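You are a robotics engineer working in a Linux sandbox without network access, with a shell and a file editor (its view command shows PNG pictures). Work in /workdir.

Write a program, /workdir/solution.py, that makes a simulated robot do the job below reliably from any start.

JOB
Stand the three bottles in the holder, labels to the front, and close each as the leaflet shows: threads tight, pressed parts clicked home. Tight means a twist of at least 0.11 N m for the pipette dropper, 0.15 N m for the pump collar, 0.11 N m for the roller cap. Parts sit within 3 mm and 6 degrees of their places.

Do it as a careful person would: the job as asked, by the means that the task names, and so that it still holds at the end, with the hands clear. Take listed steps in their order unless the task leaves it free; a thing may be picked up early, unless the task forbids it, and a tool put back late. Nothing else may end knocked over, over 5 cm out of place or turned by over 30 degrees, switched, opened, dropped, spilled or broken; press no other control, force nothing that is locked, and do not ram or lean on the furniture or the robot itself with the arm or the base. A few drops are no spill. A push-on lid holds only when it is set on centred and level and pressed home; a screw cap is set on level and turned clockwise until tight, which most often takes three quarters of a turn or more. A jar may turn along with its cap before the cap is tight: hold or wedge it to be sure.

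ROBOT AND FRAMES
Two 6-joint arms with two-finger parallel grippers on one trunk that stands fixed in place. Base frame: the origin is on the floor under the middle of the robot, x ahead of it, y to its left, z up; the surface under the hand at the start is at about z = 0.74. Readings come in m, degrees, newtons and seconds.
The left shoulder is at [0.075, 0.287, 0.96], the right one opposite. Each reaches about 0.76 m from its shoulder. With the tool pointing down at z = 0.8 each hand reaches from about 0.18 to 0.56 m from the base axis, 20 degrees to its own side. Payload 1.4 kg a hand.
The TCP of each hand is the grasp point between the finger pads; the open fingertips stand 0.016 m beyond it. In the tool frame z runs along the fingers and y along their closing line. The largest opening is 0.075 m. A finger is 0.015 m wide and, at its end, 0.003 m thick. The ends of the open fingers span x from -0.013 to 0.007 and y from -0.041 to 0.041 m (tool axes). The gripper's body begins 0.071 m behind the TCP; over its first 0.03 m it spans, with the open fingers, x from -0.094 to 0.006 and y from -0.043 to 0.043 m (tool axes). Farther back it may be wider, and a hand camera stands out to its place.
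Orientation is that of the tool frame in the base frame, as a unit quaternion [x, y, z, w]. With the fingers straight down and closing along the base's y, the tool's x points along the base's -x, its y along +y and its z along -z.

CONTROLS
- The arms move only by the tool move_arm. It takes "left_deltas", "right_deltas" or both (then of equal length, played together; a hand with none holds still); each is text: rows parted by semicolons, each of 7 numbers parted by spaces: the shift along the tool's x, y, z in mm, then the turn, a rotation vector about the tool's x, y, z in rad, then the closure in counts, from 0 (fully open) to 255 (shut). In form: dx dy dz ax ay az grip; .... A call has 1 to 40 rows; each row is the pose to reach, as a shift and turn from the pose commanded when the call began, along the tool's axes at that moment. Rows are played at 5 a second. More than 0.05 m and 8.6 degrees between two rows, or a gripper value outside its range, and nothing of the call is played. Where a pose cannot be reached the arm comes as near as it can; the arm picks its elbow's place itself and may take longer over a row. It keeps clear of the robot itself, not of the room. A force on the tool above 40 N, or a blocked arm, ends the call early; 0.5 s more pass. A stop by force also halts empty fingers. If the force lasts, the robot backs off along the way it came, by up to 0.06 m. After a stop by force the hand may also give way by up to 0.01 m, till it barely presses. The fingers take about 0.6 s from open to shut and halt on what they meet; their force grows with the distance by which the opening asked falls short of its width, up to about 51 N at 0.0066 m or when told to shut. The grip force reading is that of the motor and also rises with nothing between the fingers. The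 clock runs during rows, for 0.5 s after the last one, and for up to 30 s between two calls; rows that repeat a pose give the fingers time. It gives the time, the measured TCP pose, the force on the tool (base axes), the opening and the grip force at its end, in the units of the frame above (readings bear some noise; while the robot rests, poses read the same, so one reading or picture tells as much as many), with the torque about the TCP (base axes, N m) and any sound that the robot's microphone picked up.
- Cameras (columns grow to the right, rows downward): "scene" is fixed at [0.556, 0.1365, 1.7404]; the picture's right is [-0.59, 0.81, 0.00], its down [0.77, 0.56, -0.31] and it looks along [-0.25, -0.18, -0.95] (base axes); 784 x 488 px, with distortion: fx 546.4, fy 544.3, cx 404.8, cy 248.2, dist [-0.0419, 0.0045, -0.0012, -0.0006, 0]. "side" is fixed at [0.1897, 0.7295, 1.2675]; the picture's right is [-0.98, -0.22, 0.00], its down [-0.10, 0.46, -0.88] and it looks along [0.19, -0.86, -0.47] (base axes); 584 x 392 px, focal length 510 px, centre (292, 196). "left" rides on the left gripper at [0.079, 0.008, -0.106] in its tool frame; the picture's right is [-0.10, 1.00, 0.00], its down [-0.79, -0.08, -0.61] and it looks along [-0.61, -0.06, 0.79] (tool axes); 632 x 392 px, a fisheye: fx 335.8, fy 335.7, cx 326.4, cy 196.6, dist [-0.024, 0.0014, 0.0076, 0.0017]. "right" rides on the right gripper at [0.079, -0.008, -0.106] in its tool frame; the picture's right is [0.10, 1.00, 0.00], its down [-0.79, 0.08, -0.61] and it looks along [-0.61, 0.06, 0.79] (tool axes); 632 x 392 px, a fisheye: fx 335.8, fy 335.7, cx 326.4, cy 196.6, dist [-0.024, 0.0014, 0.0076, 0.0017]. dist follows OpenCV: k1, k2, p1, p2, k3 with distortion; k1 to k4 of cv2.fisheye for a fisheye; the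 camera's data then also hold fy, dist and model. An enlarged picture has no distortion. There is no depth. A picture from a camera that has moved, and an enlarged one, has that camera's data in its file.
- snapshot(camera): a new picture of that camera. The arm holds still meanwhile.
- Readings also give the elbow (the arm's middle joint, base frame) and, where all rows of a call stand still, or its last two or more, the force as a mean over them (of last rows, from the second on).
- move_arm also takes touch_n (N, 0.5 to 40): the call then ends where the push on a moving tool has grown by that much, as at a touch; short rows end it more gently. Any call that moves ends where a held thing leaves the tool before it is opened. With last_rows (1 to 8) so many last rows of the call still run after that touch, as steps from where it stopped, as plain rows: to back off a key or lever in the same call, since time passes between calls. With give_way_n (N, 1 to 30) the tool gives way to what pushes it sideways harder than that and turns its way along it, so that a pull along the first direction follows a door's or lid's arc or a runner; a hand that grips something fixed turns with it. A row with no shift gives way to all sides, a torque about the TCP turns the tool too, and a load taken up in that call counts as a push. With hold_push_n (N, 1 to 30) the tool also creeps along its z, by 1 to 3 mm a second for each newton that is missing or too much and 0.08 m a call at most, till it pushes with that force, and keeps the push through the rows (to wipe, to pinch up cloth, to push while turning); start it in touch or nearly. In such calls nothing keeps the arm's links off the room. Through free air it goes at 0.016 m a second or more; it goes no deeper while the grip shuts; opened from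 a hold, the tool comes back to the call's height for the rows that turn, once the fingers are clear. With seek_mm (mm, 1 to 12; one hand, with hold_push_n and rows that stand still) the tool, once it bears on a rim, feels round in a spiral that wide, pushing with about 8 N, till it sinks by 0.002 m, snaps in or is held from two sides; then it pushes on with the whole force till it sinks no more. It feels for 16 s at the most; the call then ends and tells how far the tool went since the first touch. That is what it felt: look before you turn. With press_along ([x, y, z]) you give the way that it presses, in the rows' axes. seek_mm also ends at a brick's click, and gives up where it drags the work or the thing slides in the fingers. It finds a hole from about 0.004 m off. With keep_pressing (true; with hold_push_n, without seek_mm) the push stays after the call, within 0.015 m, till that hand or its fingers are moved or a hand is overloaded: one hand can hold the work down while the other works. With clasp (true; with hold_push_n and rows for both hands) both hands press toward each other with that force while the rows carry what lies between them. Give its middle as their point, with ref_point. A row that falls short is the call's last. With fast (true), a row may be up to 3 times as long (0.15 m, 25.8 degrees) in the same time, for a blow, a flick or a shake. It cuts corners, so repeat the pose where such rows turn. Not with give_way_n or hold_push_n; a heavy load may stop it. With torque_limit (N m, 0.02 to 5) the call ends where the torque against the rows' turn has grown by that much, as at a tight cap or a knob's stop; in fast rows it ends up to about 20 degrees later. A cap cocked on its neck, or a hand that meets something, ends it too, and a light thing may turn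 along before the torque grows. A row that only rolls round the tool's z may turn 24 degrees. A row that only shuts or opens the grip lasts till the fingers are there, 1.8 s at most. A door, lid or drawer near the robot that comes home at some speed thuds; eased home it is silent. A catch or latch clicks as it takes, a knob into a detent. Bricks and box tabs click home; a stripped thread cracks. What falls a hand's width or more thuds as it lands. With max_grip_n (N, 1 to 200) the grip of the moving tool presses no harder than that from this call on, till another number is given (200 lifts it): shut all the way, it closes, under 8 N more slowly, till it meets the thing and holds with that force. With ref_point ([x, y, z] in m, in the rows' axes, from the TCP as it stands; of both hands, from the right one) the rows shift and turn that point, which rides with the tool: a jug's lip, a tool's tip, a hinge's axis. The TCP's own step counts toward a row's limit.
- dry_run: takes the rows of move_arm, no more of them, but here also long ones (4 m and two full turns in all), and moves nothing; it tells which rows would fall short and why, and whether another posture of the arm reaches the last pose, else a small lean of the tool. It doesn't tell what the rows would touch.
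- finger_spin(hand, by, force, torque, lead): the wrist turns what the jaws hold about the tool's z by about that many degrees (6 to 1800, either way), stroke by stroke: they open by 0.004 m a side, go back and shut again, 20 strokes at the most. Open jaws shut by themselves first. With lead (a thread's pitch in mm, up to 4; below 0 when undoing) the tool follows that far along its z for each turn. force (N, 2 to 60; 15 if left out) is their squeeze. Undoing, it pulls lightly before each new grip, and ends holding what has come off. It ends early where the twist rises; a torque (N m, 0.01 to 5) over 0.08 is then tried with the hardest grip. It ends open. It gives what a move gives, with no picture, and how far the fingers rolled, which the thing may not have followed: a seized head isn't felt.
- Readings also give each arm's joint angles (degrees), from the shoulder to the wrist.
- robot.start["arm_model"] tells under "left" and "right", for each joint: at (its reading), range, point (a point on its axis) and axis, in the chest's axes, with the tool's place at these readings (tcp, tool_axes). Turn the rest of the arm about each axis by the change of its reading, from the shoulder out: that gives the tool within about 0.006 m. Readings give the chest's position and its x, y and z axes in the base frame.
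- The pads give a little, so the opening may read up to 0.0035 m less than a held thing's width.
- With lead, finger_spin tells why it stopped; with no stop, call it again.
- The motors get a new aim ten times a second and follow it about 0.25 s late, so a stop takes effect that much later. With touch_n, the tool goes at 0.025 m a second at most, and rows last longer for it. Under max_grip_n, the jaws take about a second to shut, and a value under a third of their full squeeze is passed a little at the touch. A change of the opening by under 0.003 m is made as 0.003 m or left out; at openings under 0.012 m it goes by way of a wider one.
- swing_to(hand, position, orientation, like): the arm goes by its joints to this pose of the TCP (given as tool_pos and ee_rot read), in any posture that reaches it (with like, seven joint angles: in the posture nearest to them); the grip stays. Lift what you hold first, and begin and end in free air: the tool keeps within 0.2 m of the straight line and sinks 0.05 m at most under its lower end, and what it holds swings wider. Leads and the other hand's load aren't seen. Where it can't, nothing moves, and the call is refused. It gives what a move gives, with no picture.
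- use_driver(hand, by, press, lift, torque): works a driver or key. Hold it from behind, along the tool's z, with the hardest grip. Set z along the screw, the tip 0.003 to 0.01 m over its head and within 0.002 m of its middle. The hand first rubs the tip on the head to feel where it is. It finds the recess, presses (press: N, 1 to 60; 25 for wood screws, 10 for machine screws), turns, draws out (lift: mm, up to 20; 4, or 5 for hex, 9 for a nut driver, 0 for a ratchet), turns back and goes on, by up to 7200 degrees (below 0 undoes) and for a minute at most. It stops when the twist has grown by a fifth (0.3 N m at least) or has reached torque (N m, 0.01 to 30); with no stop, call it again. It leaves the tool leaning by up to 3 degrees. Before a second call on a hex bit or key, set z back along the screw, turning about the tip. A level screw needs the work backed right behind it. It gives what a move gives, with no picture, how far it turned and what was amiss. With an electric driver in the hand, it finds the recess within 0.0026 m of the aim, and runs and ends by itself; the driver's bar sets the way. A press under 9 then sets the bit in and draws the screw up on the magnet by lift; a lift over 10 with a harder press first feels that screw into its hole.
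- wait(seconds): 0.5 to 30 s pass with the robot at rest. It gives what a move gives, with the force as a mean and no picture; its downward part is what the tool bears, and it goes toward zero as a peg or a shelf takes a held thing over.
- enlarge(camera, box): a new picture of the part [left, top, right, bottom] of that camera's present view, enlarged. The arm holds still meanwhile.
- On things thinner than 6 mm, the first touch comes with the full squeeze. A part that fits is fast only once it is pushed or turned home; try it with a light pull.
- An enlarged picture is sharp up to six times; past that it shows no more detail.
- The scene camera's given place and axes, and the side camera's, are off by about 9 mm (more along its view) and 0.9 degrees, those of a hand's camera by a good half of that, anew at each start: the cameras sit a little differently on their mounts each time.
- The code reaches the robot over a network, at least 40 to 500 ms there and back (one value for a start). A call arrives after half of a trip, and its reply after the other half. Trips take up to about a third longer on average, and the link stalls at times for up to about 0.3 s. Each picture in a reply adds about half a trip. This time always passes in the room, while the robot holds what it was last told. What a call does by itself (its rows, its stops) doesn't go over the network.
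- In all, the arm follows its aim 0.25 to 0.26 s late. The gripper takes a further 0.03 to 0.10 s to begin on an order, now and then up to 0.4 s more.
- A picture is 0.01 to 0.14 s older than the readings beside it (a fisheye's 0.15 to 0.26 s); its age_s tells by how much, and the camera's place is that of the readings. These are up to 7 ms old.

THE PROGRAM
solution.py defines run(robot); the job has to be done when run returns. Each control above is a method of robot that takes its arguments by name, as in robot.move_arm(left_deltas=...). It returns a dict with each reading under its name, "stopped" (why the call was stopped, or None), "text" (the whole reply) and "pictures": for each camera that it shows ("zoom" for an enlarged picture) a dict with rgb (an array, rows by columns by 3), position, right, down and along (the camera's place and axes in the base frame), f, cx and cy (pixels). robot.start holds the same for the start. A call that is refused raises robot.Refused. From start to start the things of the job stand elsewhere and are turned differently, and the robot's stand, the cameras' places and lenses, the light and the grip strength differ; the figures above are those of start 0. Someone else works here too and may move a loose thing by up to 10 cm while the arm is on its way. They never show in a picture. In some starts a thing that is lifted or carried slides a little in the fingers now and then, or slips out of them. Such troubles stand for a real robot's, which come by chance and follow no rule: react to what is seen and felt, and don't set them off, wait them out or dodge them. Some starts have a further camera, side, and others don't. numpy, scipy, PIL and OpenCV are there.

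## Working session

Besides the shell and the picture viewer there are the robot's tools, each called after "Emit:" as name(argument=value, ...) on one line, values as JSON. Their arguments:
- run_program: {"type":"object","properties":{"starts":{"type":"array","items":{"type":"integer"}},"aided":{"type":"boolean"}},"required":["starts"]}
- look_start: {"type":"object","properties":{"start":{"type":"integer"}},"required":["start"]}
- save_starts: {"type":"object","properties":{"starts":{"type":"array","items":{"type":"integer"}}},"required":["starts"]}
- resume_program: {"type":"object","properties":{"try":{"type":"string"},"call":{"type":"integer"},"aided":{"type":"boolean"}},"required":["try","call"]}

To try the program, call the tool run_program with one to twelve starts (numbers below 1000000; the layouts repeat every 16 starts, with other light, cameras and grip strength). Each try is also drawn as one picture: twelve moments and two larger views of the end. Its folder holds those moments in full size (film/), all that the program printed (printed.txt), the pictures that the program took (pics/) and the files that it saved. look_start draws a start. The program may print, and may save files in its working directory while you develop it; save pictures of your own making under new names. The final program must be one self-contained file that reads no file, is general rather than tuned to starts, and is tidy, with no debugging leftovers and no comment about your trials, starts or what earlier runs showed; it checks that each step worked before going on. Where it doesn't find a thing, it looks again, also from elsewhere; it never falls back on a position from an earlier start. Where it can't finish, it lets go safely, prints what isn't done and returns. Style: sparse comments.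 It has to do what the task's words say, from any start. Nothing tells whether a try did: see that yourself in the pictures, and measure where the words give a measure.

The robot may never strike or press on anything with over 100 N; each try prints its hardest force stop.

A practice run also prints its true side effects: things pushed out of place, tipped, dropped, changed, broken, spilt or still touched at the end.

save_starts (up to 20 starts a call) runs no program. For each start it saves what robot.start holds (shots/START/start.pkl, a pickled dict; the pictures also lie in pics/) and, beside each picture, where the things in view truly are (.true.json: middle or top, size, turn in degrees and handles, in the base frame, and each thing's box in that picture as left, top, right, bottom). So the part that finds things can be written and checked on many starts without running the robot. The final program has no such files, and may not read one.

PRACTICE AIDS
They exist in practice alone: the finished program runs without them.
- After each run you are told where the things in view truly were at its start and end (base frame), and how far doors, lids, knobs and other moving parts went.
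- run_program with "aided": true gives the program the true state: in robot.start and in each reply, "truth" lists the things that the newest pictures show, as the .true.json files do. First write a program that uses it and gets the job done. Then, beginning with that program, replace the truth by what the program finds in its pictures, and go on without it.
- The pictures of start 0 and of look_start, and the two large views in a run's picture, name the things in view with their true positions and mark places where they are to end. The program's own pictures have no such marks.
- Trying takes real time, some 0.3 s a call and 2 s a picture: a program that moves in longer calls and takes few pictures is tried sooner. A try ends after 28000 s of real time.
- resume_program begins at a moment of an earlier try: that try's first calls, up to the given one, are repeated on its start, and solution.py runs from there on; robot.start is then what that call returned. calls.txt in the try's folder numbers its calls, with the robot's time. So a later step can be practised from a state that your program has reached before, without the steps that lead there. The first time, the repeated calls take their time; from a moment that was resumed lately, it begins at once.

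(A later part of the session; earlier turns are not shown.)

View /workdir/v/a.jpg

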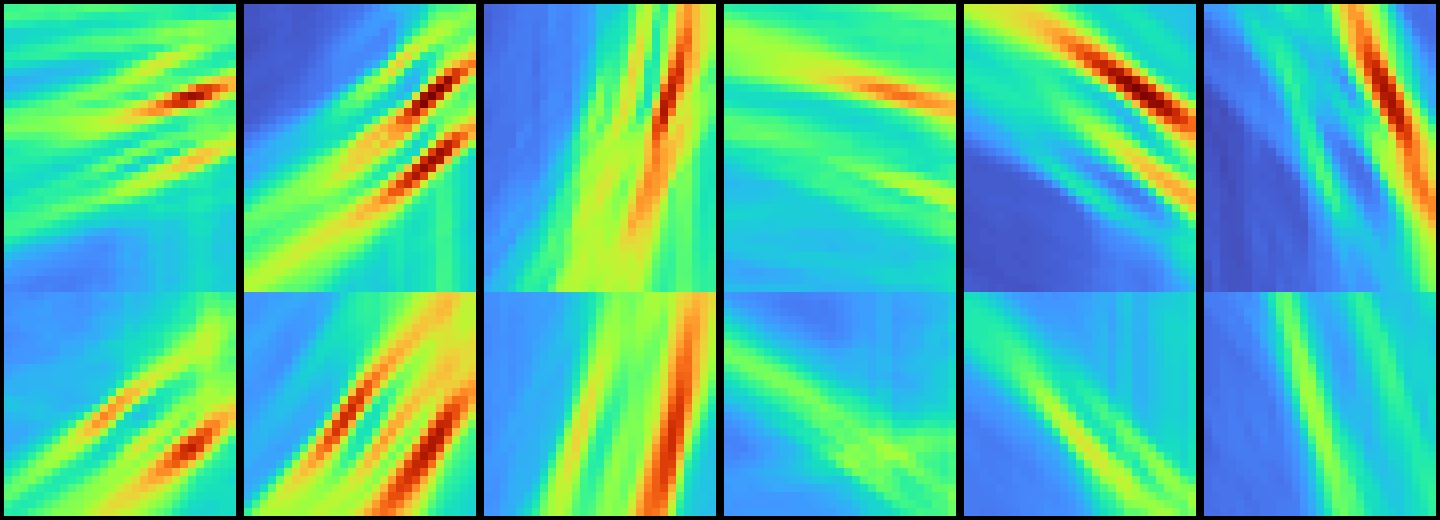

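```bash
cd /workdir && wc -l src/*.py && cat src/b_shapes.py src/e_things.py
```

```text
   186 src/a_base.py
   183 src/b_shapes.py
   192 src/c_vision.py
   185 src/d_belief.py
   200 src/e_things.py
   181 src/f_arm.py
   262 src/g_plan.py
   158 src/h_cell.py
   388 src/i_find.py
   391 src/j_hands.py
   162 src/k_job.py
  2488 total
# ---------------------------------------------------------------- solids
# A solid gives the points and tangents of the edges that an eye may see, and tells what lies in it.

def line_points(a, b, step, trim=0.0):
    a, b = np.asarray(a, float), np.asarray(b, float)
    length = norm(b - a)
    n = max(1, int(round(length / step)))
    s = trim + (np.arange(n) + 0.5) / n * (length - 2 * trim)
    t = (b - a) / length
    return a + s[:, None] * t, np.tile(t, (n, 1))


def stacked(pieces):
    pieces = list(pieces) or [(np.zeros((0, 3)), np.zeros((0, 3)))]
    return np.vstack([p for p, _ in pieces]), np.vstack([t for _, t in pieces])


def bounds(solid):
    """The middle and the radius of a ball round the solid."""
    if not hasattr(solid, "ball"):
        hull = solid.hull()
        middle = (hull.min(0) + hull.max(0)) / 2
        solid.ball = middle, float(np.linalg.norm(hull - middle, axis=1).max())
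    return solid.ball


class Lathe:
    """A solid of revolution. Its outline is (r, z) pairs, anticlockwise; a third entry marks a smooth corner."""

    def __init__(self, *outline):
        self.rz = np.array([p[:2] for p in outline], float)
        self.smooth = [len(p) > 2 for p in outline]
        d = np.roll(self.rz, -1, 0) - self.rz
        self.normals = unit(np.c_[d[:, 1], -d[:, 0]])
        self.foot = self.rz[:, 1].min() - 1
        cells = np.round((self.rz - [0, self.foot]) * 10).astype(np.int32)
        grid = np.zeros(cells.max(0)[::-1] + 10, np.uint8)
        cv2.fillPoly(grid, [cells], 1)
        self.grid = cv2.erode(grid, np.ones((5, 5), np.uint8)) > 0

    def inside(self, P):
        i = np.clip((P[..., 2] - self.foot) * 10 + 0.5, 0, self.grid.shape[0] - 1).astype(int)
        j = np.clip(np.hypot(P[..., 0], P[..., 1]) * 10 + 0.5, 0, self.grid.shape[1] - 1).astype(int)
        return self.grid[i, j]

    def edges(self, eye, step):
        out, away, toward = [], norm(eye[:2]) + 1e-9, bearing(eye)
        for i, (r, z) in enumerate(self.rz):
            if r > 0:
                n = max(10, int(2 * np.pi * r / step))
                a = toward + (np.arange(n) + 0.5) * 2 * np.pi / n
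                if self.smooth[i]:
                    facing = [nr * (away * np.cos(a - toward) - r) + nz * (eye[2] - z)
                              for nr, nz in (self.normals[i - 1], self.normals[i])]
                    a = a[facing[0] * facing[1] < 0]
                out.append((np.c_[r * np.cos(a), r * np.sin(a), z + 0 * a], np.c_[-np.sin(a), np.cos(a), 0 * a]))
            nr, nz = self.normals[i]
            r2, z2 = self.rz[(i + 1) % len(self.rz)]
            c = (nr * r - nz * (eye[2] - z)) / (nr * away) if nr > 0.1 else 2
            if abs(c) < 1 and np.hypot(r2 - r, z2 - z) > 0.5 * step:
                for a in toward + np.arccos(c) * np.array([-1, 1]):
                    out.append(line_points([r * np.cos(a), r * np.sin(a), z],
                                           [r2 * np.cos(a), r2 * np.sin(a), z2], step))
        return stacked(out)

    def hull(self):
        a = np.arange(12) * np.pi / 6
        return np.vstack([np.c_[r * np.cos(a), r * np.sin(a), z + 0 * a] for r, z in self.rz])

    def skin(self):
        rings = []
        for a, b in zip(self.rz, np.roll(self.rz, -1, 0)):
            for r, z in np.linspace(a, b, int(norm(b - a) / 5) + 1, endpoint=False):
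                t = np.linspace(0, 2 * np.pi, int(1.5 * r) + 1, endpoint=False)
                rings.append(np.c_[r * np.cos(t), r * np.sin(t), z + 0 * t])
        return np.vstack(rings)


class Box:
    """A box; with rounded edges only its outline is seen."""

    def __init__(self, low, high, radius=0.0):
        self.middle = (np.array(low, float) + high) / 2
        self.half = np.array(high, float) - self.middle - radius
        self.radius = radius

    def depth(self, P):
        d = np.abs(P - self.middle) - self.half
        if not self.radius:
            return -d.max(-1)
        return self.radius - np.linalg.norm(np.maximum(d, 0), axis=-1)

    def inside(self, P):
        return self.depth(P) > 0.1

    def edges(self, eye, step):
        out, axes = [], np.eye(3)
        for k in np.flatnonzero(self.half > 0.5):
            i, j = (k + 1) % 3, (k + 2) % 3
            for si, sj in ((1, 1), (1, -1), (-1, 1), (-1, -1)):
                if (si < 0 and not self.half[i]) or (sj < 0 and not self.half[j]):
                    continue
                p = self.middle + si * self.half[i] * axes[i] + sj * self.half[j] * axes[j]
                if self.radius:
                    v = eye - p
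                    turn = np.arccos(min(1.0, self.radius / np.hypot(v[i], v[j])))
                    a = wrap(np.arctan2(sj * v[j], si * v[i]) + np.array([-turn, turn]))
                    a = a[(a >= 0) & (a <= np.pi / 2)]
                    if not len(a):
                        continue
                    p = p + self.radius * (si * np.cos(a[0]) * axes[i] + sj * np.sin(a[0]) * axes[j])
                out.append(line_points(p - self.half[k] * axes[k], p + self.half[k] * axes[k], step, 0.4))
        return stacked(out)

    def hull(self):
        signs = np.array([[x, y, z] for x in (-1, 1) for y in (-1, 1) for z in (-1, 1)])
        return self.middle + signs * (self.half + self.radius)

    def skin(self):
        half = self.half + self.radius
        P = np.stack(np.meshgrid(*(np.linspace(-1, 1, int(h / 4) + 2) for h in half)), -1).reshape(-1, 3)
        return self.middle + P[np.abs(P).max(1) == 1] * half


class Union:
    """Solids, each at a pose of its own if one is given, less some box-shaped hollows."""

    def __init__(self, *members, hollows=()):
        self.members = [m if isinstance(m, tuple) else (m, np.eye(4)) for m in members]
        self.hollows = hollows

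    def inside(self, P):
        hit = np.zeros(P.shape[:-1], bool)
        for solid, T in self.members:
            hit |= solid.inside(apply(inv(T), P))
        for hollow in self.hollows:
            hit &= hollow.depth(P) < -0.1
        return hit

    def edges(self, eye, step):
        out = [hollow.edges(eye, step) for hollow in self.hollows]
        for solid, T in self.members:
            P, t = solid.edges(apply(inv(T), eye), step)
            out.append((apply(T, P), t @ T[:3, :3].T))
        return stacked(out)

    def hull(self):
        return np.vstack([apply(T, solid.hull()) for solid, T in self.members])

    def skin(self):
        return np.vstack([apply(T, solid.skin()) for solid, T in self.members])


class Fingers:
    """Both fingers in the tool's frame, at an opening."""

    # Corners of one finger, with y counted from its tip's inner face.
    OUTER = np.array([[6.12, 3.11, 14.28], [6.12, 7.82, -12.04], [6.12, 24.03, -51.0]])
    BACK = np.array([[-13.46, -0.1, 6.12], [-47.12, 1.96, -30.6]])
    TIP = np.array([[6.12, 0.0, 15.81], [6.12, 2.55, 15.81]])

    def __init__(self, width, margin=0.0):
        self.margin = margin
        self.width = 1.02 * width

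    def inside(self, P):
        x, y, z = P[..., 0], np.abs(P[..., 1]) - self.width / 2, P[..., 2]
        outer = np.interp(z, self.OUTER[::-1, 2], self.OUTER[::-1, 1])
        inner = np.interp(z, self.BACK[::-1, 2], self.BACK[::-1, 1])
        back = np.interp(z, [-55, -30, 16], [-94, -48, -6])
        m = self.margin - 0.3
        finger = (y > inner - min(m, 0.1)) & (y < outer + m) & (x > back - 1.4 * m) & (z < self.TIP[0, 2] + m)
        body = (z < -60 + m) & (x > -94 - m) & (np.abs(P[..., 1]) < np.maximum(43, self.width / 2 + 22) + m)
        return (finger | body) & (x < self.OUTER[0, 0] + m)

    def edges(self, eye, step):
        lines = [self.OUTER[:2], self.OUTER[1:], self.BACK, self.TIP]
        gap = np.array([0, self.width / 2, 0])
        return stacked(line_points((a + gap) * [1, s, 1], (b + gap) * [1, s, 1], step * share, trim)
                       for (a, b), share, trim in zip(lines, (1, 1.5, 2, 0.15), (2, 3, 2, 0.7)) for s in (-1, 1))

    def hull(self):
        return Box([-46, -self.width / 2 - 24, -50], [6, self.width / 2 + 24, 16]).hull()
# ---------------------------------------------------------------- the things

TRAY_FLOOR, TRAY_HALF = TABLE + 4, np.array([85.7, 111.0])
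POCKET_FLOOR, HOLDER_TOP, POCKET_PITCH = 14.0, 36.0, 65.0
RACK_TOP = 64.0
FIXTURES = {"holder": TABLE, "rack": TRAY_FLOOR, "white tray": TRAY_FLOOR, "grey tray": TRAY_FLOOR}
SHOULDER, NECK_TOP = 62.93, 74.83
THREAD = 3.1 / (2 * np.pi)
TIP = 15.8
BOTTLE_BODY = Box([-17.14, -17.14, 0], [17.14, 17.14, SHOULDER], 3.23)


def bottle_shape(neck, bore):
    return Union(BOTTLE_BODY, Lathe((bore, SHOULDER - 1), (neck, SHOULDER - 1), (neck, NECK_TOP), (bore, NECK_TOP)))


def tray_shape():
    x, y = TRAY_HALF
    return Union(*[Box([6 - x, s * y, 6], [x - 6, s * y, 6]) for s in (-1, 1)],
                 *[Box([s * x, 6 - y, 6], [s * x, y - 6, 6]) for s in (-1, 1)])


def dome(r, z):
    return [(r * np.cos(a), z + r * np.sin(a), SMOOTH) for a in (0.4, 0.62, 0.85, 1.1, 1.35)] + [(0, z + r)]


SMOOTH = "smooth"
SHAPES = {
    "holder": Union(Box([-99.45, -36.45, 9.95], [99.45, 32.45, HOLDER_TOP]),
                    hollows=[Box([x - 17.95, -17.95, POCKET_FLOOR - 1.1], [x + 17.95, 17.95, HOLDER_TOP])
                             for x in (-POCKET_PITCH, 0, POCKET_PITCH)]),
    "rack": Union(Box([-62, -17.9, 0], [62, 17.9, RACK_TOP])),
    "white tray": tray_shape(),
    "grey tray": tray_shape(),
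    "brown bottle": bottle_shape(9.08, 6.05),
    "green bottle": bottle_shape(10.08, 6.86),
    "blue bottle": bottle_shape(8.07, 6.05),
    "wiper": Lathe((3.75, 0), (5.07, 0), (5.8, 1.02), (5.8, 8.5), (8.7, 8.5), (8.7, 13.57), (5.81, 13.57), (3.75, 11.52)),
    "dropper": Lathe((0, 0), (1.18, 0), (3.07, 10.26, SMOOTH), (3.07, 68.51), (10.81, 68.51), (10.81, 53.76), (12.93, 53.76),
                     (12.93, 71.19, SMOOTH), (12.13, 72), (7.07, 72), (7.88, 89.23, SMOOTH), (6.65, 97.31, SMOOTH),
                     (3.03, 100.34, SMOOTH), (0, 100.65)),
    "pump": Lathe((0, -59.3), (0.9, -59.1, SMOOTH), (1.75, -58, SMOOTH), (1.75, -26, SMOOTH), (5.3, -15, SMOOTH), (5.3, 0),
                  (10, 0), (10, 2.6), (6.5, 2.6), (6.5, 12.05), (5.55, 13.05), (2.2, 13.05), (2.2, 20.6), (1.75, 21.1), (0, 21.1)),
    "collar": Lathe((11.23, 0), (13.37, 0), (13.37, 14.59), (7.32, 14.59), (7.32, 12.25), (11.23, 12.25)),
    "button": Lathe((0, 0), (7.25, 0), (7.25, 13.27), (6.24, 14.3), (0, 14.3)),
    "cover": Lathe((0, 0), (16.66, 0), (16.66, 46.96), (0, 46.96)),
    "ball": Lathe((0, 0), (5.11, 0), (5.84, 1.02), (5.84, 8.46), (7.66, 8.46), (7.66, 16.93), (6.13, 18.46), (4.72, 18.46),
                  *dome(4.82, 17.77)),
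    "cap": Lathe((0, 0), (12.15, 0), (12.15, 29.92), (10.63, 31.44), (0, 31.44)),
}
BOTTLES = {"brown bottle": -POCKET_PITCH, "green bottle": 0.0, "blue bottle": POCKET_PITCH}
LABELLED = {name: Union(SHAPES[name], Box([-13.33, -17.3, 30.66], [13.33, -17.3, 58.7])) for name in BOTTLES}


def stands(T):
    return T[2, 2] > 0.7


def unrolled(T):
    """A lying pose, turned about its own axis until its y is level."""
    return pose(T[:3, 3], rot_z(bearing(T[:3, 2])) @ rot([0, np.arccos(T[2, 2]), 0]))


class Hold:
    """Where on its axis a part is held, from above or from the side; its width there, the squeeze, the play in the
    fingers' height, how much worse it is than the best hold, and in how many ways round it can be taken."""

    def __init__(self, height, width, squeeze, play=1.5, side=False, cost=0.0, ways=36):
        self.height, self.width, self.squeeze, self.play = height, width, squeeze, play
        self.side, self.cost = side, cost
        self.spins = slice(0, None, 18 if side else 36 // ways)
        self.opening = width + 13

    def pad(self, T):
        return apply(T, [0, 0, self.height])

    def tool(self, T, spin, lean, bank=0.0):
        """From the side, the lean counts from square to the part's axis, and the bank is a roll about that axis."""
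        heading = bearing(T[:3, 2 if self.side else 0]) + spin
        lean += self.side * np.cos(spin) * np.arcsin(np.clip(T[2, 2], -1, 1))
        tips = self.pad(T) - self.side * min(4, 0.2 * self.width) * UP
        tool = tool_pose(tips, heading, lean) @ pose([-np.clip(8 * lean, -3, 3), 0, -TIP])
        return turned(tool, bank * T[:3, 2], self.pad(T)) if bank else tool


HOLDS = {
    **{name: [Hold(48, 34, 35, 3.5, ways=4), Hold(68, neck, 35, 1.6, cost=6.0),
              Hold(52, 34, 35, 2.5, True), Hold(14, 34, 35, 2.5, True, 8.0)]
       for name, neck in (("brown bottle", 18), ("green bottle", 20), ("blue bottle", 16))},
    "wiper": [Hold(9.4, 17, 35, 0.8), Hold(12, 17, 30, 1.2, True)],
    "dropper": [Hold(58, 25.4, 24, 2.0), Hold(62, 25.4, 30, 2.0, True), Hold(84, 15, 25, 1.5, True, 5.0)],
    "pump": [Hold(6.5, 13, 25), Hold(2.5, 20, 25, 1.5, True)],
    "collar": [Hold(4.5, 26, 26, 1.8), Hold(8, 26, 26, 2.0, True)],
    "button": [Hold(4, 14, 35), Hold(9, 14, 30, 1.2, True)],
    "cover": [Hold(26, 33, 30, 3.0), Hold(35, 33, 25, 2.5, True)],
    "ball": [Hold(10, 15, 35, 1.0), Hold(14, 15, 30, 1.2, True)],
    "cap": [Hold(14, 24, 24, 3.5), Hold(21, 24, 26, 2.0, True)],
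}


class Thing(Frame):
    def __init__(self, belief, name):
        super().__init__(belief, belief.room, np.eye(4), np.zeros((6, 6)))
        self.name, self.setbacks, self.moves = name, [], 0
        self.forget_label()
        self.skin, self.hull = self.solid.skin(), self.solid.hull()
        self.size = Size(belief, {"holder": 0.002, "rack": 0.01}.get(name, 0.02 if "tray" in name else 0.005))
        self.middle, self.radius = bounds(self.solid)
        self.span = 2.1 * self.radius + 28
        self.known = self.just_set = self.fastened = self.home = self.missed = False
        self.last_seen, self.glimpses = None, []

    def forget_label(self):
        self.faces = {0, 1, 2, 3} if self.name in BOTTLES else {0}

    @property
    def solid(self):
        return LABELLED[self.name] if self.name in BOTTLES and len(self.faces) == 1 else SHAPES[self.name]

    def centre(self):
        return apply(self.pose(), self.middle)

    def top(self):
        return apply(self.pose(), self.hull)[:, 2].max()

    def bottom(self):
        return apply(self.pose(), self.hull)[:, 2].min()

    def points(self):
        return apply(self.pose(), self.skin)

    def holds(self):
        return [hold for hold in HOLDS[self.name] if hold.side != stands(self.pose())]

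    def loose(self):
        return self.known and self.parent is self.belief.room and self.name not in FIXTURES

    def lose(self):
        self.known = self.home = False
        self.missed, self.last_seen, self.glimpses = True, np.r_[self.centre()[:2], TABLE], []
        self.forget_label()
        self.put(self.belief.room, self.pose(), np.zeros((6, 6)))


class Seat:
    """Where a part goes on its base. The heights count from the seated part: at which it rests unfastened, first
    meets the base, is surely caught by it and is clear of it. Lip is the height on the part of the edge that
    meets, and play is how far off it may come down."""

    def __init__(self, base, place, rest, entry, caught, clear, lip, play, keyed=False):
        self.base, self.local, self.keyed = base, pose(place), keyed
        self.rest, self.entry, self.caught, self.clear, self.lip, self.play = rest, entry, caught, clear, lip, play

    def pose(self, rise=0.0, turn=0.0):
        return self.base.pose() @ self.local @ pose([0, 0, rise], rot_z(turn))

    def mouth(self):
        return apply(self.pose(self.entry), [0, 0, self.lip])

    def offset(self, part):
        """Where the part's lip is, seen from where it is to be."""
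        return apply(inv(self.pose()) @ part.pose(), [0, 0, self.lip]) - [0, 0, self.lip]

    def has(self, part):
        turn, off = rotvec(inv(self.pose()) @ part.pose()), self.offset(part)
        upright = self.pose()[:3, 2] @ part.pose()[:3, 2] > np.cos(15 * DEG)
        return (part.parent is self.base and upright and norm(off[:2]) < 6 and off[2] < self.caught
                and not (self.keyed and abs(turn[2]) > 20 * DEG))

    def assume_height(self, part, height, sigma):
        T, H, _ = part.belief.relative(self.base, part)
        H = T[2:3, :3] @ adjoint(pose([0, 0, -self.lip]))[:3] @ H
        part.belief.assume(H, [height - self.offset(part)[2]], [sigma])


# The closures in the leaflet's order: the bottle, the seated part's height on it, then the seat's other measures.
CLOSURES = {
    "wiper": ("brown bottle", 66.4, 0.6, 7.8, 5.8, 7.8, 0, 0.55),
    "dropper": ("brown bottle", 11.7, 5.2, 67.7, 63.7, 67.7, 0, 1.0),
    "pump": ("green bottle", 74.8, 0.0, 58, 54, 58, -58, 1.2),
    "collar": ("green bottle", 66.2, 4.8, 10.3, 8.9, 29.3, 6, 0.55),
    "button": ("green bottle", 89.6, 0.4, 5.6, 2.3, 5.6, 0, 0.55),
    "cover": ("green bottle", 62.9, 0.4, 16.9, 14.1, 40.4, 0, 0.6),
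    "ball": ("blue bottle", 66.7, 0.3, 7.5, 4.5, 7.5, 0, 0.55),
    "cap": ("blue bottle", 63.3, 5.3, 19.4, 14.4, 24.9, 0, 0.6),
}
# Lying on their sides, these look alike either way round.
TWO_WAY = ("collar", "button", "cover", "cap")
PRESSED = ("wiper", "button", "cover", "ball")
# The twist that the wrist has to read, in N m: what the job asks, and a margin for the joint's friction.
SCREWED = {"dropper": 0.11 + 0.07, "collar": 0.15 + 0.07, "cap": 0.11 + 0.07}
WRIST_FRICTION = 0.12


def seat_of(things, name):
    if name in BOTTLES:
        depth = HOLDER_TOP - POCKET_FLOOR
        return Seat(things["holder"], [BOTTLES[name], 0, POCKET_FLOOR], 0, depth, depth - 4, depth, 0, 0.6, keyed=True)
    bottle, height, *measures = CLOSURES[name]
    return Seat(things[bottle], [0, 0, height], *measures)
```

```bash
cd /workdir && cat src/c_vision.py src/d_belief.py
```

```text
# ---------------------------------------------------------------- seeing

RAY_STEPS = np.cumsum(0.4 * 1.075 ** np.arange(48))


class Fit:
    """A pose in the camera's frame, what the picture tells of it, and the share of its edges that were found,
    in all and on its weakest side."""

    def __init__(self, T, info, hits, outward):
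        self.T, self.info, self.count = T, info, len(hits)
        self.support = float(hits.sum() / max(self.count, 1))
        sides = np.arange(8) * np.pi / 4
        weights = np.maximum(outward @ [np.cos(sides), np.sin(sides)], 0) ** 6
        shares = (hits @ weights + 0.3) / (weights.sum(0) + 1)
        self.weakest = float(shares[weights.sum(0) > 2].min(initial=self.support))


class View:
    """An undistorted picture. Poses that its methods take are in the camera's frame."""

    def __init__(self, rgb, f, centre):
        self.rgb, self.f, self.centre = np.asarray(rgb, np.float32), f, centre
        self.size = np.array(self.rgb.shape[1::-1])
        self.maps, self.anchored = {}, False
        self.soft = cv2.GaussianBlur(self.rgb, (0, 0), 1.0)
        self.gx = cv2.Sobel(self.soft, cv2.CV_32F, 1, 0, scale=0.125)
        self.gy = cv2.Sobel(self.soft, cv2.CV_32F, 0, 1, scale=0.125)
        self.slope = np.sqrt((self.gx ** 2 + self.gy ** 2).sum(2))
        self.grain = max(0.35, float(np.percentile(self.slope[::4, ::4], 40)))

    def reduced(self, k):
        """The picture k times smaller, in which only strong edges count."""
        if k > 1 and -k not in self.maps:
            w, h = self.size // k
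            rgb = self.rgb[:h * k, :w * k].reshape(h, k, w, k, 3).mean((1, 3))
            small = View(rgb, self.f / k, (self.centre + 0.5) / k - 0.5)
            small.grain = max(small.grain, 0.005 * float(np.percentile(rgb, 80)))
            self.maps[-k] = small
        return self.maps.get(-k, self)

    def project(self, P):
        return P[..., :2] / np.maximum(P[..., 2:], 1.0) * self.f + self.centre

    def on_level(self, camera, uv, z):
        d = np.c_[(uv - self.centre) / self.f, np.ones(len(uv))] @ camera[:3, :3].T
        return camera[:3, 3] + d * (z - camera[2, 3]) / np.minimum(d[:, 2:], -1e-6)

    def shows(self, uv, border=4):
        return ((uv > border) & (uv < self.size - 1 - border)).all(-1)

    def sample(self, image, uv):
        uv = np.asarray(uv, np.float32)
        flat = uv.reshape(len(uv), -1, 2)
        got = cv2.remap(image, flat[..., 0], flat[..., 1], cv2.INTER_LINEAR, borderMode=cv2.BORDER_REPLICATE)
        return got.reshape(uv.shape[:-1] + image.shape[2:])

    def hidden(self, P, blockers):
        hit, rays = np.zeros(len(P), bool), unit(P)
        for solid, T in blockers:
            middle, radius = bounds(solid)
            ahead = ((P - apply(T, middle)) * rays).sum(1)
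            near = (np.linalg.norm(np.cross(rays, apply(T, middle)), axis=1) < radius) & (ahead > -radius) & ~hit
            if near.any():
                ahead = ahead[near, None]
                steps = np.where(ahead > radius, ahead + np.linspace(-radius, radius, len(RAY_STEPS)), RAY_STEPS)
                hit[near] = solid.inside(apply(inv(T), P[near, None] - rays[near, None] * steps[..., None])).any(1)
        return hit

    def visible_edges(self, solid, T, blockers=(), gap=5.0, whole=False):
        P, t = solid.edges(inv(T)[:3, 3], gap * norm(T[:3, 3]) / self.f)
        Q = apply(T, P)
        keep = (self.shows(self.project(Q)) | whole) & (Q[:, 2] > 20)
        keep &= np.linalg.norm(np.cross(unit(Q), t @ T[:3, :3].T), axis=1) > 0.25
        keep[keep] = ~self.hidden(Q[keep], [(solid, T), *blockers])
        return P[keep], t[keep]

    def outline(self, P, t, T):
        Q = apply(T, P)
        uv = self.project(Q)
        along = unit(self.project(Q + 0.05 * t @ T[:3, :3].T) - uv)
        return Q, uv, np.c_[-along[:, 1], along[:, 0]]

    def nearest_edges(self, uv, n, reach):
        """Along each normal: the offset of the likeliest edge, and how clear that edge is."""
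        s = np.arange(-reach - 1, reach + 1.01, 0.5)
        at = uv[:, None] + s[:, None] * n[:, None]
        side = np.c_[n[:, 1], -n[:, 0]][:, None]
        gx = sum(self.sample(self.gx, at + k * side) for k in (-1.5, 0, 1.5)) / 3
        gy = sum(self.sample(self.gy, at + k * side) for k in (-1.5, 0, 1.5)) / 3
        nx, ny = n[:, 0, None, None], n[:, 1, None, None]
        across = np.linalg.norm(gx * nx + gy * ny, axis=2)
        askew = np.linalg.norm(gy * nx - gx * ny, axis=2)
        a, b, c = across[:, :-4], across[:, 2:-2], across[:, 4:]
        peak = (b >= across[:, 1:-3]) & (b > across[:, 3:-1]) & (askew[:, 2:-2] < 0.5 * b)
        clear = np.where(peak, b ** 2 / (b ** 2 + (3 * self.grain) ** 2), 0)
        best = (clear * b ** 0.25 * np.exp(-0.7 * (s[2:-2] / reach) ** 2)).argmax(1)
        rows = np.arange(len(uv))
        a, b, c = a[rows, best], b[rows, best], c[rows, best]
        shift = np.clip(0.5 * (c - a) / np.maximum(2 * b - a - c, 1e-6), -0.6, 0.6)
        return s[2:-2][best] + shift, clear[rows, best]

    def refine(self, solid, T, prior, mean=None, blockers=(), reach=6.0, gap=4.0):
        """Moves the solid until its edges lie on those of the picture."""
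        mean = T if mean is None else mean
        for k, r in enumerate(np.r_[np.geomspace(reach, 2.0, 6), 2.0]):
            if k % 3 == 0:
                P, t = self.visible_edges(solid, T, blockers, gap)
            if len(P) < 8:
                return Fit(T, np.zeros((6, 6)), np.zeros(0), np.zeros((0, 2)))
            Q, uv, n = self.outline(P, t, T)
            off, clear = self.nearest_edges(uv, n, r)
            g = np.c_[n, -(n * Q[:, :2]).sum(1) / Q[:, 2]] * self.f / Q[:, 2:] @ T[:3, :3]
            J = np.c_[g, np.cross(P, g)]
            pull, x = twist(inv(T) @ mean), np.zeros(6)
            for scale in (r / 2, r / 3, r / 4):
                w = clear / (1 + ((off - J @ x) / scale) ** 2) ** 2 * min(1.0, 40 / len(P)) / (0.15 * r) ** 2
                info = J.T @ (w[:, None] * J)
                x = np.linalg.solve(info + prior, J.T @ (w * off) + prior @ pull)
            T = T @ from_twist(x)
        outward = n * np.sign(((uv - uv.mean(0)) * n).sum(1))[:, None]
        near = np.clip(0.2 * self.f / Q[:, 2], 0.8, 1.3)
        return Fit(T, info, clear * np.exp(-0.5 * ((off - J @ x) / near) ** 2), outward)

    def edge_maps(self, slack):
        """For each of twelve directions: how clear an edge lies within slack pixels."""
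        if slack not in self.maps:
            xx, xy, yy = (self.gx ** 2).sum(2), (self.gx * self.gy).sum(2), (self.gy ** 2).sum(2)
            total = xx + yy + 1e-6
            clear = total / (total + (4 * self.grain) ** 2 + 0.5 * cv2.GaussianBlur(total, (0, 0), 2.5))
            disc = cv2.getStructuringElement(cv2.MORPH_ELLIPSE, (2 * slack + 1,) * 2)
            maps = []
            for a in np.arange(12) * np.pi / 12:
                c, s = np.float32(np.cos(a)), np.float32(np.sin(a))
                share = np.square(np.square(np.square((xx * c * c + 2 * xy * c * s + yy * s * s) / total)))
                m = cv2.GaussianBlur(cv2.dilate(clear * share, disc), (0, 0), 0.5 * slack + 0.3)
                m[[0, -1]] = m[:, [0, -1]] = 0.15
                maps.append(m)
            self.maps[slack] = np.array(maps)
        return self.maps[slack]

    def match(self, solid, T, shifts, slack, blockers=(), most=120, whole=False):
        """How well the solid's edges agree with the picture for each of many shifts of it."""
        P, t = self.visible_edges(solid, T, blockers, max(4.0, 4 * bounds(solid)[1] * self.f / norm(T[:3, 3]) / most), whole)
        if len(P) < 8:
            return np.zeros(len(shifts))
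        some = np.unique(np.linspace(0, len(P) - 1, most).astype(int))
        Q, _, n = self.outline(P[some], t[some], T)
        which = np.round(np.arctan2(n[:, 1], n[:, 0]) * 12 / np.pi).astype(int) % 12
        uv = np.clip(self.project(Q + shifts[:, None]) + 0.5, 0, self.size - 1).astype(int)
        return self.edge_maps(slack)[which, uv[..., 1], uv[..., 0]].mean(1)

    def search(self, solid, T, cov, blockers=(), tries=3):
        """Fits the solid at the places that match best among those that the covariance allows."""
        middle, radius = bounds(solid)
        centre = apply(T, middle)
        ray, pixel = unit(centre), centre[2] / self.f
        side = unit(np.cross([0, 1, 0], ray))
        axes = np.array([side, np.cross(ray, side), ray])
        A = axes @ T[:3, :3] @ adjoint(pose(-middle))[:3]
        S = A @ cov @ A.T
        slope = np.linalg.solve(S[:2, :2], S[:2, 2])
        within = 3.5 * np.sqrt(np.diag(S)[:2]) + 2.0
        slack = int(np.clip(round(within.max() / pixel / 25), 1, 4))
        step = max(1.5 * slack * pixel, within.max() / 30)
        deep = step * norm(centre) / radius
        grid = np.stack(np.meshgrid(*(np.arange(-int(w / s), int(w / s) + 1) * s for w, s in (
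            (within[0], step), (within[1], step), (3 * np.sqrt(S[2, 2] - slope @ S[:2, 2]), deep)))), -1)
        grid[..., 2] += grid[..., :2] @ slope
        shifts = grid.reshape(-1, 3) @ axes
        values, ways = np.linalg.eigh(cov[3:, 3:] * ([[1, 1, 0], [1, 1, 0], [0, 0, 0]] if isinstance(solid, Lathe) else 1))
        turns = [np.zeros(3)]
        for sigma, way in zip(np.sqrt(values[1:]), ways.T[1:]):
            n = min(2, int(sigma * radius / pixel / (3 + 2 * slack) + 0.5 * (radius > 60)))
            turns = [v + way * k * 2 * sigma / (n + 0.5) for v in turns for k in range(-n, n + 1)]
        starts = [T @ turned(np.eye(4), v, middle) for v in turns]
        score = np.array([self.match(solid, start, shifts, slack, blockers).reshape(grid.shape[:3]) for start in starts])
        tops = np.flatnonzero((score == ndimage.maximum_filter(score, (1, 3, 3, 3))) & (score >= 0.85 * score.max()))
        tops = tops[np.argsort(-score.ravel()[tops])[:tries]]
        prior = np.linalg.inv(2 * cov)
        fits = [self.refine(solid, shifted(starts[i // len(shifts)], shifts[i % len(shifts)]), prior, T, blockers, 4.0 + slack)
                for i in tops]
        return max(fits, key=lambda fit: fit.support)


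def as_view(picture):
    return View(picture["rgb"], float(picture["f"]), np.array([picture["cx"], picture["cy"]]) - 0.5)


def camera_pose(picture):
    axes = np.array([picture["right"], picture["down"], picture["along"]], float).T
    return pose(np.array(picture["position"], float) * 1000, Rotation.from_matrix(axes).as_matrix())
# ---------------------------------------------------------------- keeping track

def doubt(xy, z, tilt, yaw):
    """The covariance of a pose in its own frame, from millimetres and degrees."""
    return np.diag(np.array([xy, xy, z, tilt * DEG, tilt * DEG, yaw * DEG]) ** 2)


def about(T, point, cov):
    """A covariance that is given in the room's axes at a point, as one of the pose T."""
    A = adjoint(inv(T) @ pose(point))
    return A @ cov @ A.T


class Belief:
    """One Kalman filter over the poses of the arms, their cameras and the things."""

    def __init__(self):
        self.frames = []
        self.cov = np.zeros((0, 0))
        self.room = Frame(self, None, np.eye(4), np.zeros((6, 6)))

    def add(self, frame, cov):
        self.frames.append(frame)
        self.cov = block_diag(self.cov, cov)
        return slice(len(self.cov) - len(cov), len(self.cov))

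    def relative(self, a, b):
        """The pose of b in a, its derivative by the state, and its covariance."""
        T = b.pose()
        H = adjoint(inv(T)) @ (b.jacobian() - a.jacobian())
        return inv(a.pose()) @ T, H, H @ self.cov @ H.T

    def update(self, H, info, pull):
        gain = self.cov @ H.T @ np.linalg.inv(np.eye(len(H)) + info @ H @ self.cov @ H.T)
        self.cov = self.cov - gain @ info @ H @ self.cov
        self.cov = (self.cov + self.cov.T) / 2
        step = gain @ pull
        for frame in self.frames:
            frame.correct(step[frame.at])

    def assume(self, H, residual, sigma):
        info = np.diag(1 / np.square(sigma))
        self.update(H, info, info @ residual)


class Frame:
    """An uncertain pose that rides on a parent."""

    def __init__(self, belief, parent, local, cov):
        self.belief, self.parent, self.local = belief, parent, local
        self.at = belief.add(self, cov)

    def pose(self):
        return self.local if self.parent is None else self.parent.pose() @ self.local

    def place(self):
        return self.pose()[:3, 3]

    def jacobian(self):
        J = np.zeros((6, len(self.belief.cov))) if self.parent is None else self.parent.jacobian()
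        J[:, self.at] += adjoint(self.pose())
        return J

    def correct(self, step):
        self.local = self.local @ from_twist(step)

    def loosen(self, cov):
        self.belief.cov[self.at, self.at] += cov

    def put(self, parent, local, cov):
        self.parent, self.local = parent, local
        self.belief.cov[self.at] = self.belief.cov[:, self.at] = 0
        self.loosen(cov)

    def attach(self, parent):
        """Changes the parent and keeps all that is known."""
        self.local, H, _ = self.belief.relative(parent, self)
        self.parent = parent
        A = np.eye(len(self.belief.cov))
        A[self.at] = H
        self.belief.cov = A @ self.belief.cov @ A.T

    def rename_axes(self, turn, point=(0, 0, 0)):
        T, A = turned(np.eye(4), turn, np.array(point)), np.eye(len(self.belief.cov))
        self.local, A[self.at, self.at] = self.local @ T, adjoint(inv(T))
        self.belief.cov = A @ self.belief.cov @ A.T


class Size:
    """By what share something looks bigger than its solid. One picture can't tell that from its being nearer."""

    def __init__(self, belief, sigma):
        self.share = 0.0
        self.at = belief.add(self, np.array([[sigma ** 2]]))

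    def correct(self, step):
        self.share += step[0]


class Joints(Frame):
    """An arm's end. Each joint is read off by a lasting error, by one that wanders with the posture, and by its play."""

    ERRORS = np.array([[1.2, 1.2, 1.2, 2.0, 2.0, 2.0],
                       [0.08, 0.12, 0.12, 0.3, 0.35, 0.25],
                       [0.15, 0.03, 0.03, 0.45, 0.4, 0.3]]) * DEG
    JOLT = np.diag((ERRORS * [[0], [2.5], [2]]).ravel() ** 2)

    def __init__(self, belief, chain, q):
        self.chain, self.q, self.errors = chain, q, np.zeros((3, 6))
        self.foot = Frame(belief, belief.room, pose(chain.base), doubt(2, 3, 0.3, 0.3))
        super().__init__(belief, self.foot, None, np.diag(self.ERRORS.ravel() ** 2))

    def origin(self):
        return self.foot.pose() @ pose(-self.chain.base)

    def offsets(self):
        """The errors that will still hold after a move."""
        return self.errors[:2].sum(0)

    def pose(self):
        return self.origin() @ self.chain.fk(self.q + self.errors.sum(0))

    def jacobian(self):
        _, points, axes = self.chain.frames(self.q + self.errors.sum(0))
        J = self.foot.jacobian()
        J[:, self.at] = np.tile(adjoint(self.origin()) @ np.c_[np.cross(points, axes), axes].T, 3)
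        return J

    def correct(self, step):
        self.errors = self.errors + step.reshape(3, 6)

    def forget(self, wandering, play, scale=1.0):
        """Keeps these shares of what is known of the two errors that change."""
        keep, cov = np.r_[np.ones(6), np.full(6, wandering), play], self.belief.cov
        cov[self.at] *= keep[:, None]
        cov[:, self.at] *= keep
        self.loosen(np.diag((1 - keep ** 2) * (scale * self.ERRORS.ravel()) ** 2))
        self.errors = self.errors * keep.reshape(3, 6)

    def moved_to(self, q):
        self.forget(np.exp(-norm(q - self.q) / 0.7), np.abs(q - self.q) < 0.3 * DEG)
        self.q = q


class Sighting:
    """What a picture shows of a solid where its frame is thought to be. Slips are frames that may have moved
    unseen, each with a covariance."""

    def __init__(self, view, camera, frame, solid, blockers=(), slips=()):
        self.frame, self.slips, self.support, self.surprise = frame, slips, 0.0, 0.0
        T, H, _ = frame.belief.relative(camera, frame)
        H[:3, frame.size.at] += inv(T)[:3, 3:]
        T[:3, 3] /= 1 + frame.size.share
        cov = H @ frame.belief.cov @ H.T + doubt(0.1, 0.1, 0.1, 0.1)
        cov += sum(H[:, slipped.at] @ slip @ H[:, slipped.at].T for slipped, slip in slips)
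        middle, radius = bounds(solid)
        centre = apply(T, middle)
        if centre[2] < 30 or not (view.shows(view.project(centre), -radius * view.f / centre[2] / 2)
                                  or view.shows(view.project(apply(T, solid.hull()))).mean() > 0.5):
            return
        self.fit = fit = view.search(solid, T, cov, blockers)
        ray, pixel = unit(centre) @ T[:3, :3], centre[2] / view.f
        floor = doubt(0.2 * pixel, 0.2 * pixel, *[np.hypot(0.25 * pixel / radius / DEG, 0.08)] * 2)
        floor[:3, :3] += np.outer(ray, ray) * (norm(centre) * (0.25 * pixel / radius + 0.0008)) ** 2
        A, prior = adjoint(pose(middle)), np.linalg.inv(cov)
        soften = np.linalg.inv(np.eye(6) + fit.info @ A @ floor @ A.T)
        info, pull = soften @ fit.info, soften @ (fit.info + prior / 2) @ twist(inv(T) @ fit.T)
        step = np.linalg.solve(prior + info, pull)
        self.surprise, self.lesson = np.sqrt(step @ prior @ step), (H, info, pull)
        if fit.count >= (45 if slips else 15) and self.surprise < 7 and (norm(step[:3]) < 13 or fit.weakest > 0.2):
            self.support = fit.support
        self.note = ('  fit', getattr(frame, 'name', 'fingers'), 'SLIP' * bool(slips), 'sup %.2f weak %.2f n %d surprise %.1f' % (fit.support, fit.weakest, fit.count, self.surprise), np.r_[step[:3], step[3:] / DEG], 'size %.1f%%' % (100 * frame.size.share))  #D
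        self.drawn = [solid, fit.T, False, blockers]; DBG['draw'].append(self.drawn)  #D

    def beats(self, other, least):
        """A fit counts for less if it is of less of the outline, or is less likely than another that would do."""
        share = min(1.0, self.fit.count / other.fit.count / 0.85) if self.support and other.support else 1.0
        margin = 0.06 + 0.02 * (self.surprise ** 2 - other.surprise ** 2) * (other.support >= least)
        return self.support * share > other.support + max(margin, -0.02)

    def learn(self):
        self.drawn[2] = True; dbg(*self.note)  #D
        for slipped, slip in self.slips:
            slipped.loosen(slip)
        self.frame.belief.update(*self.lesson)
```

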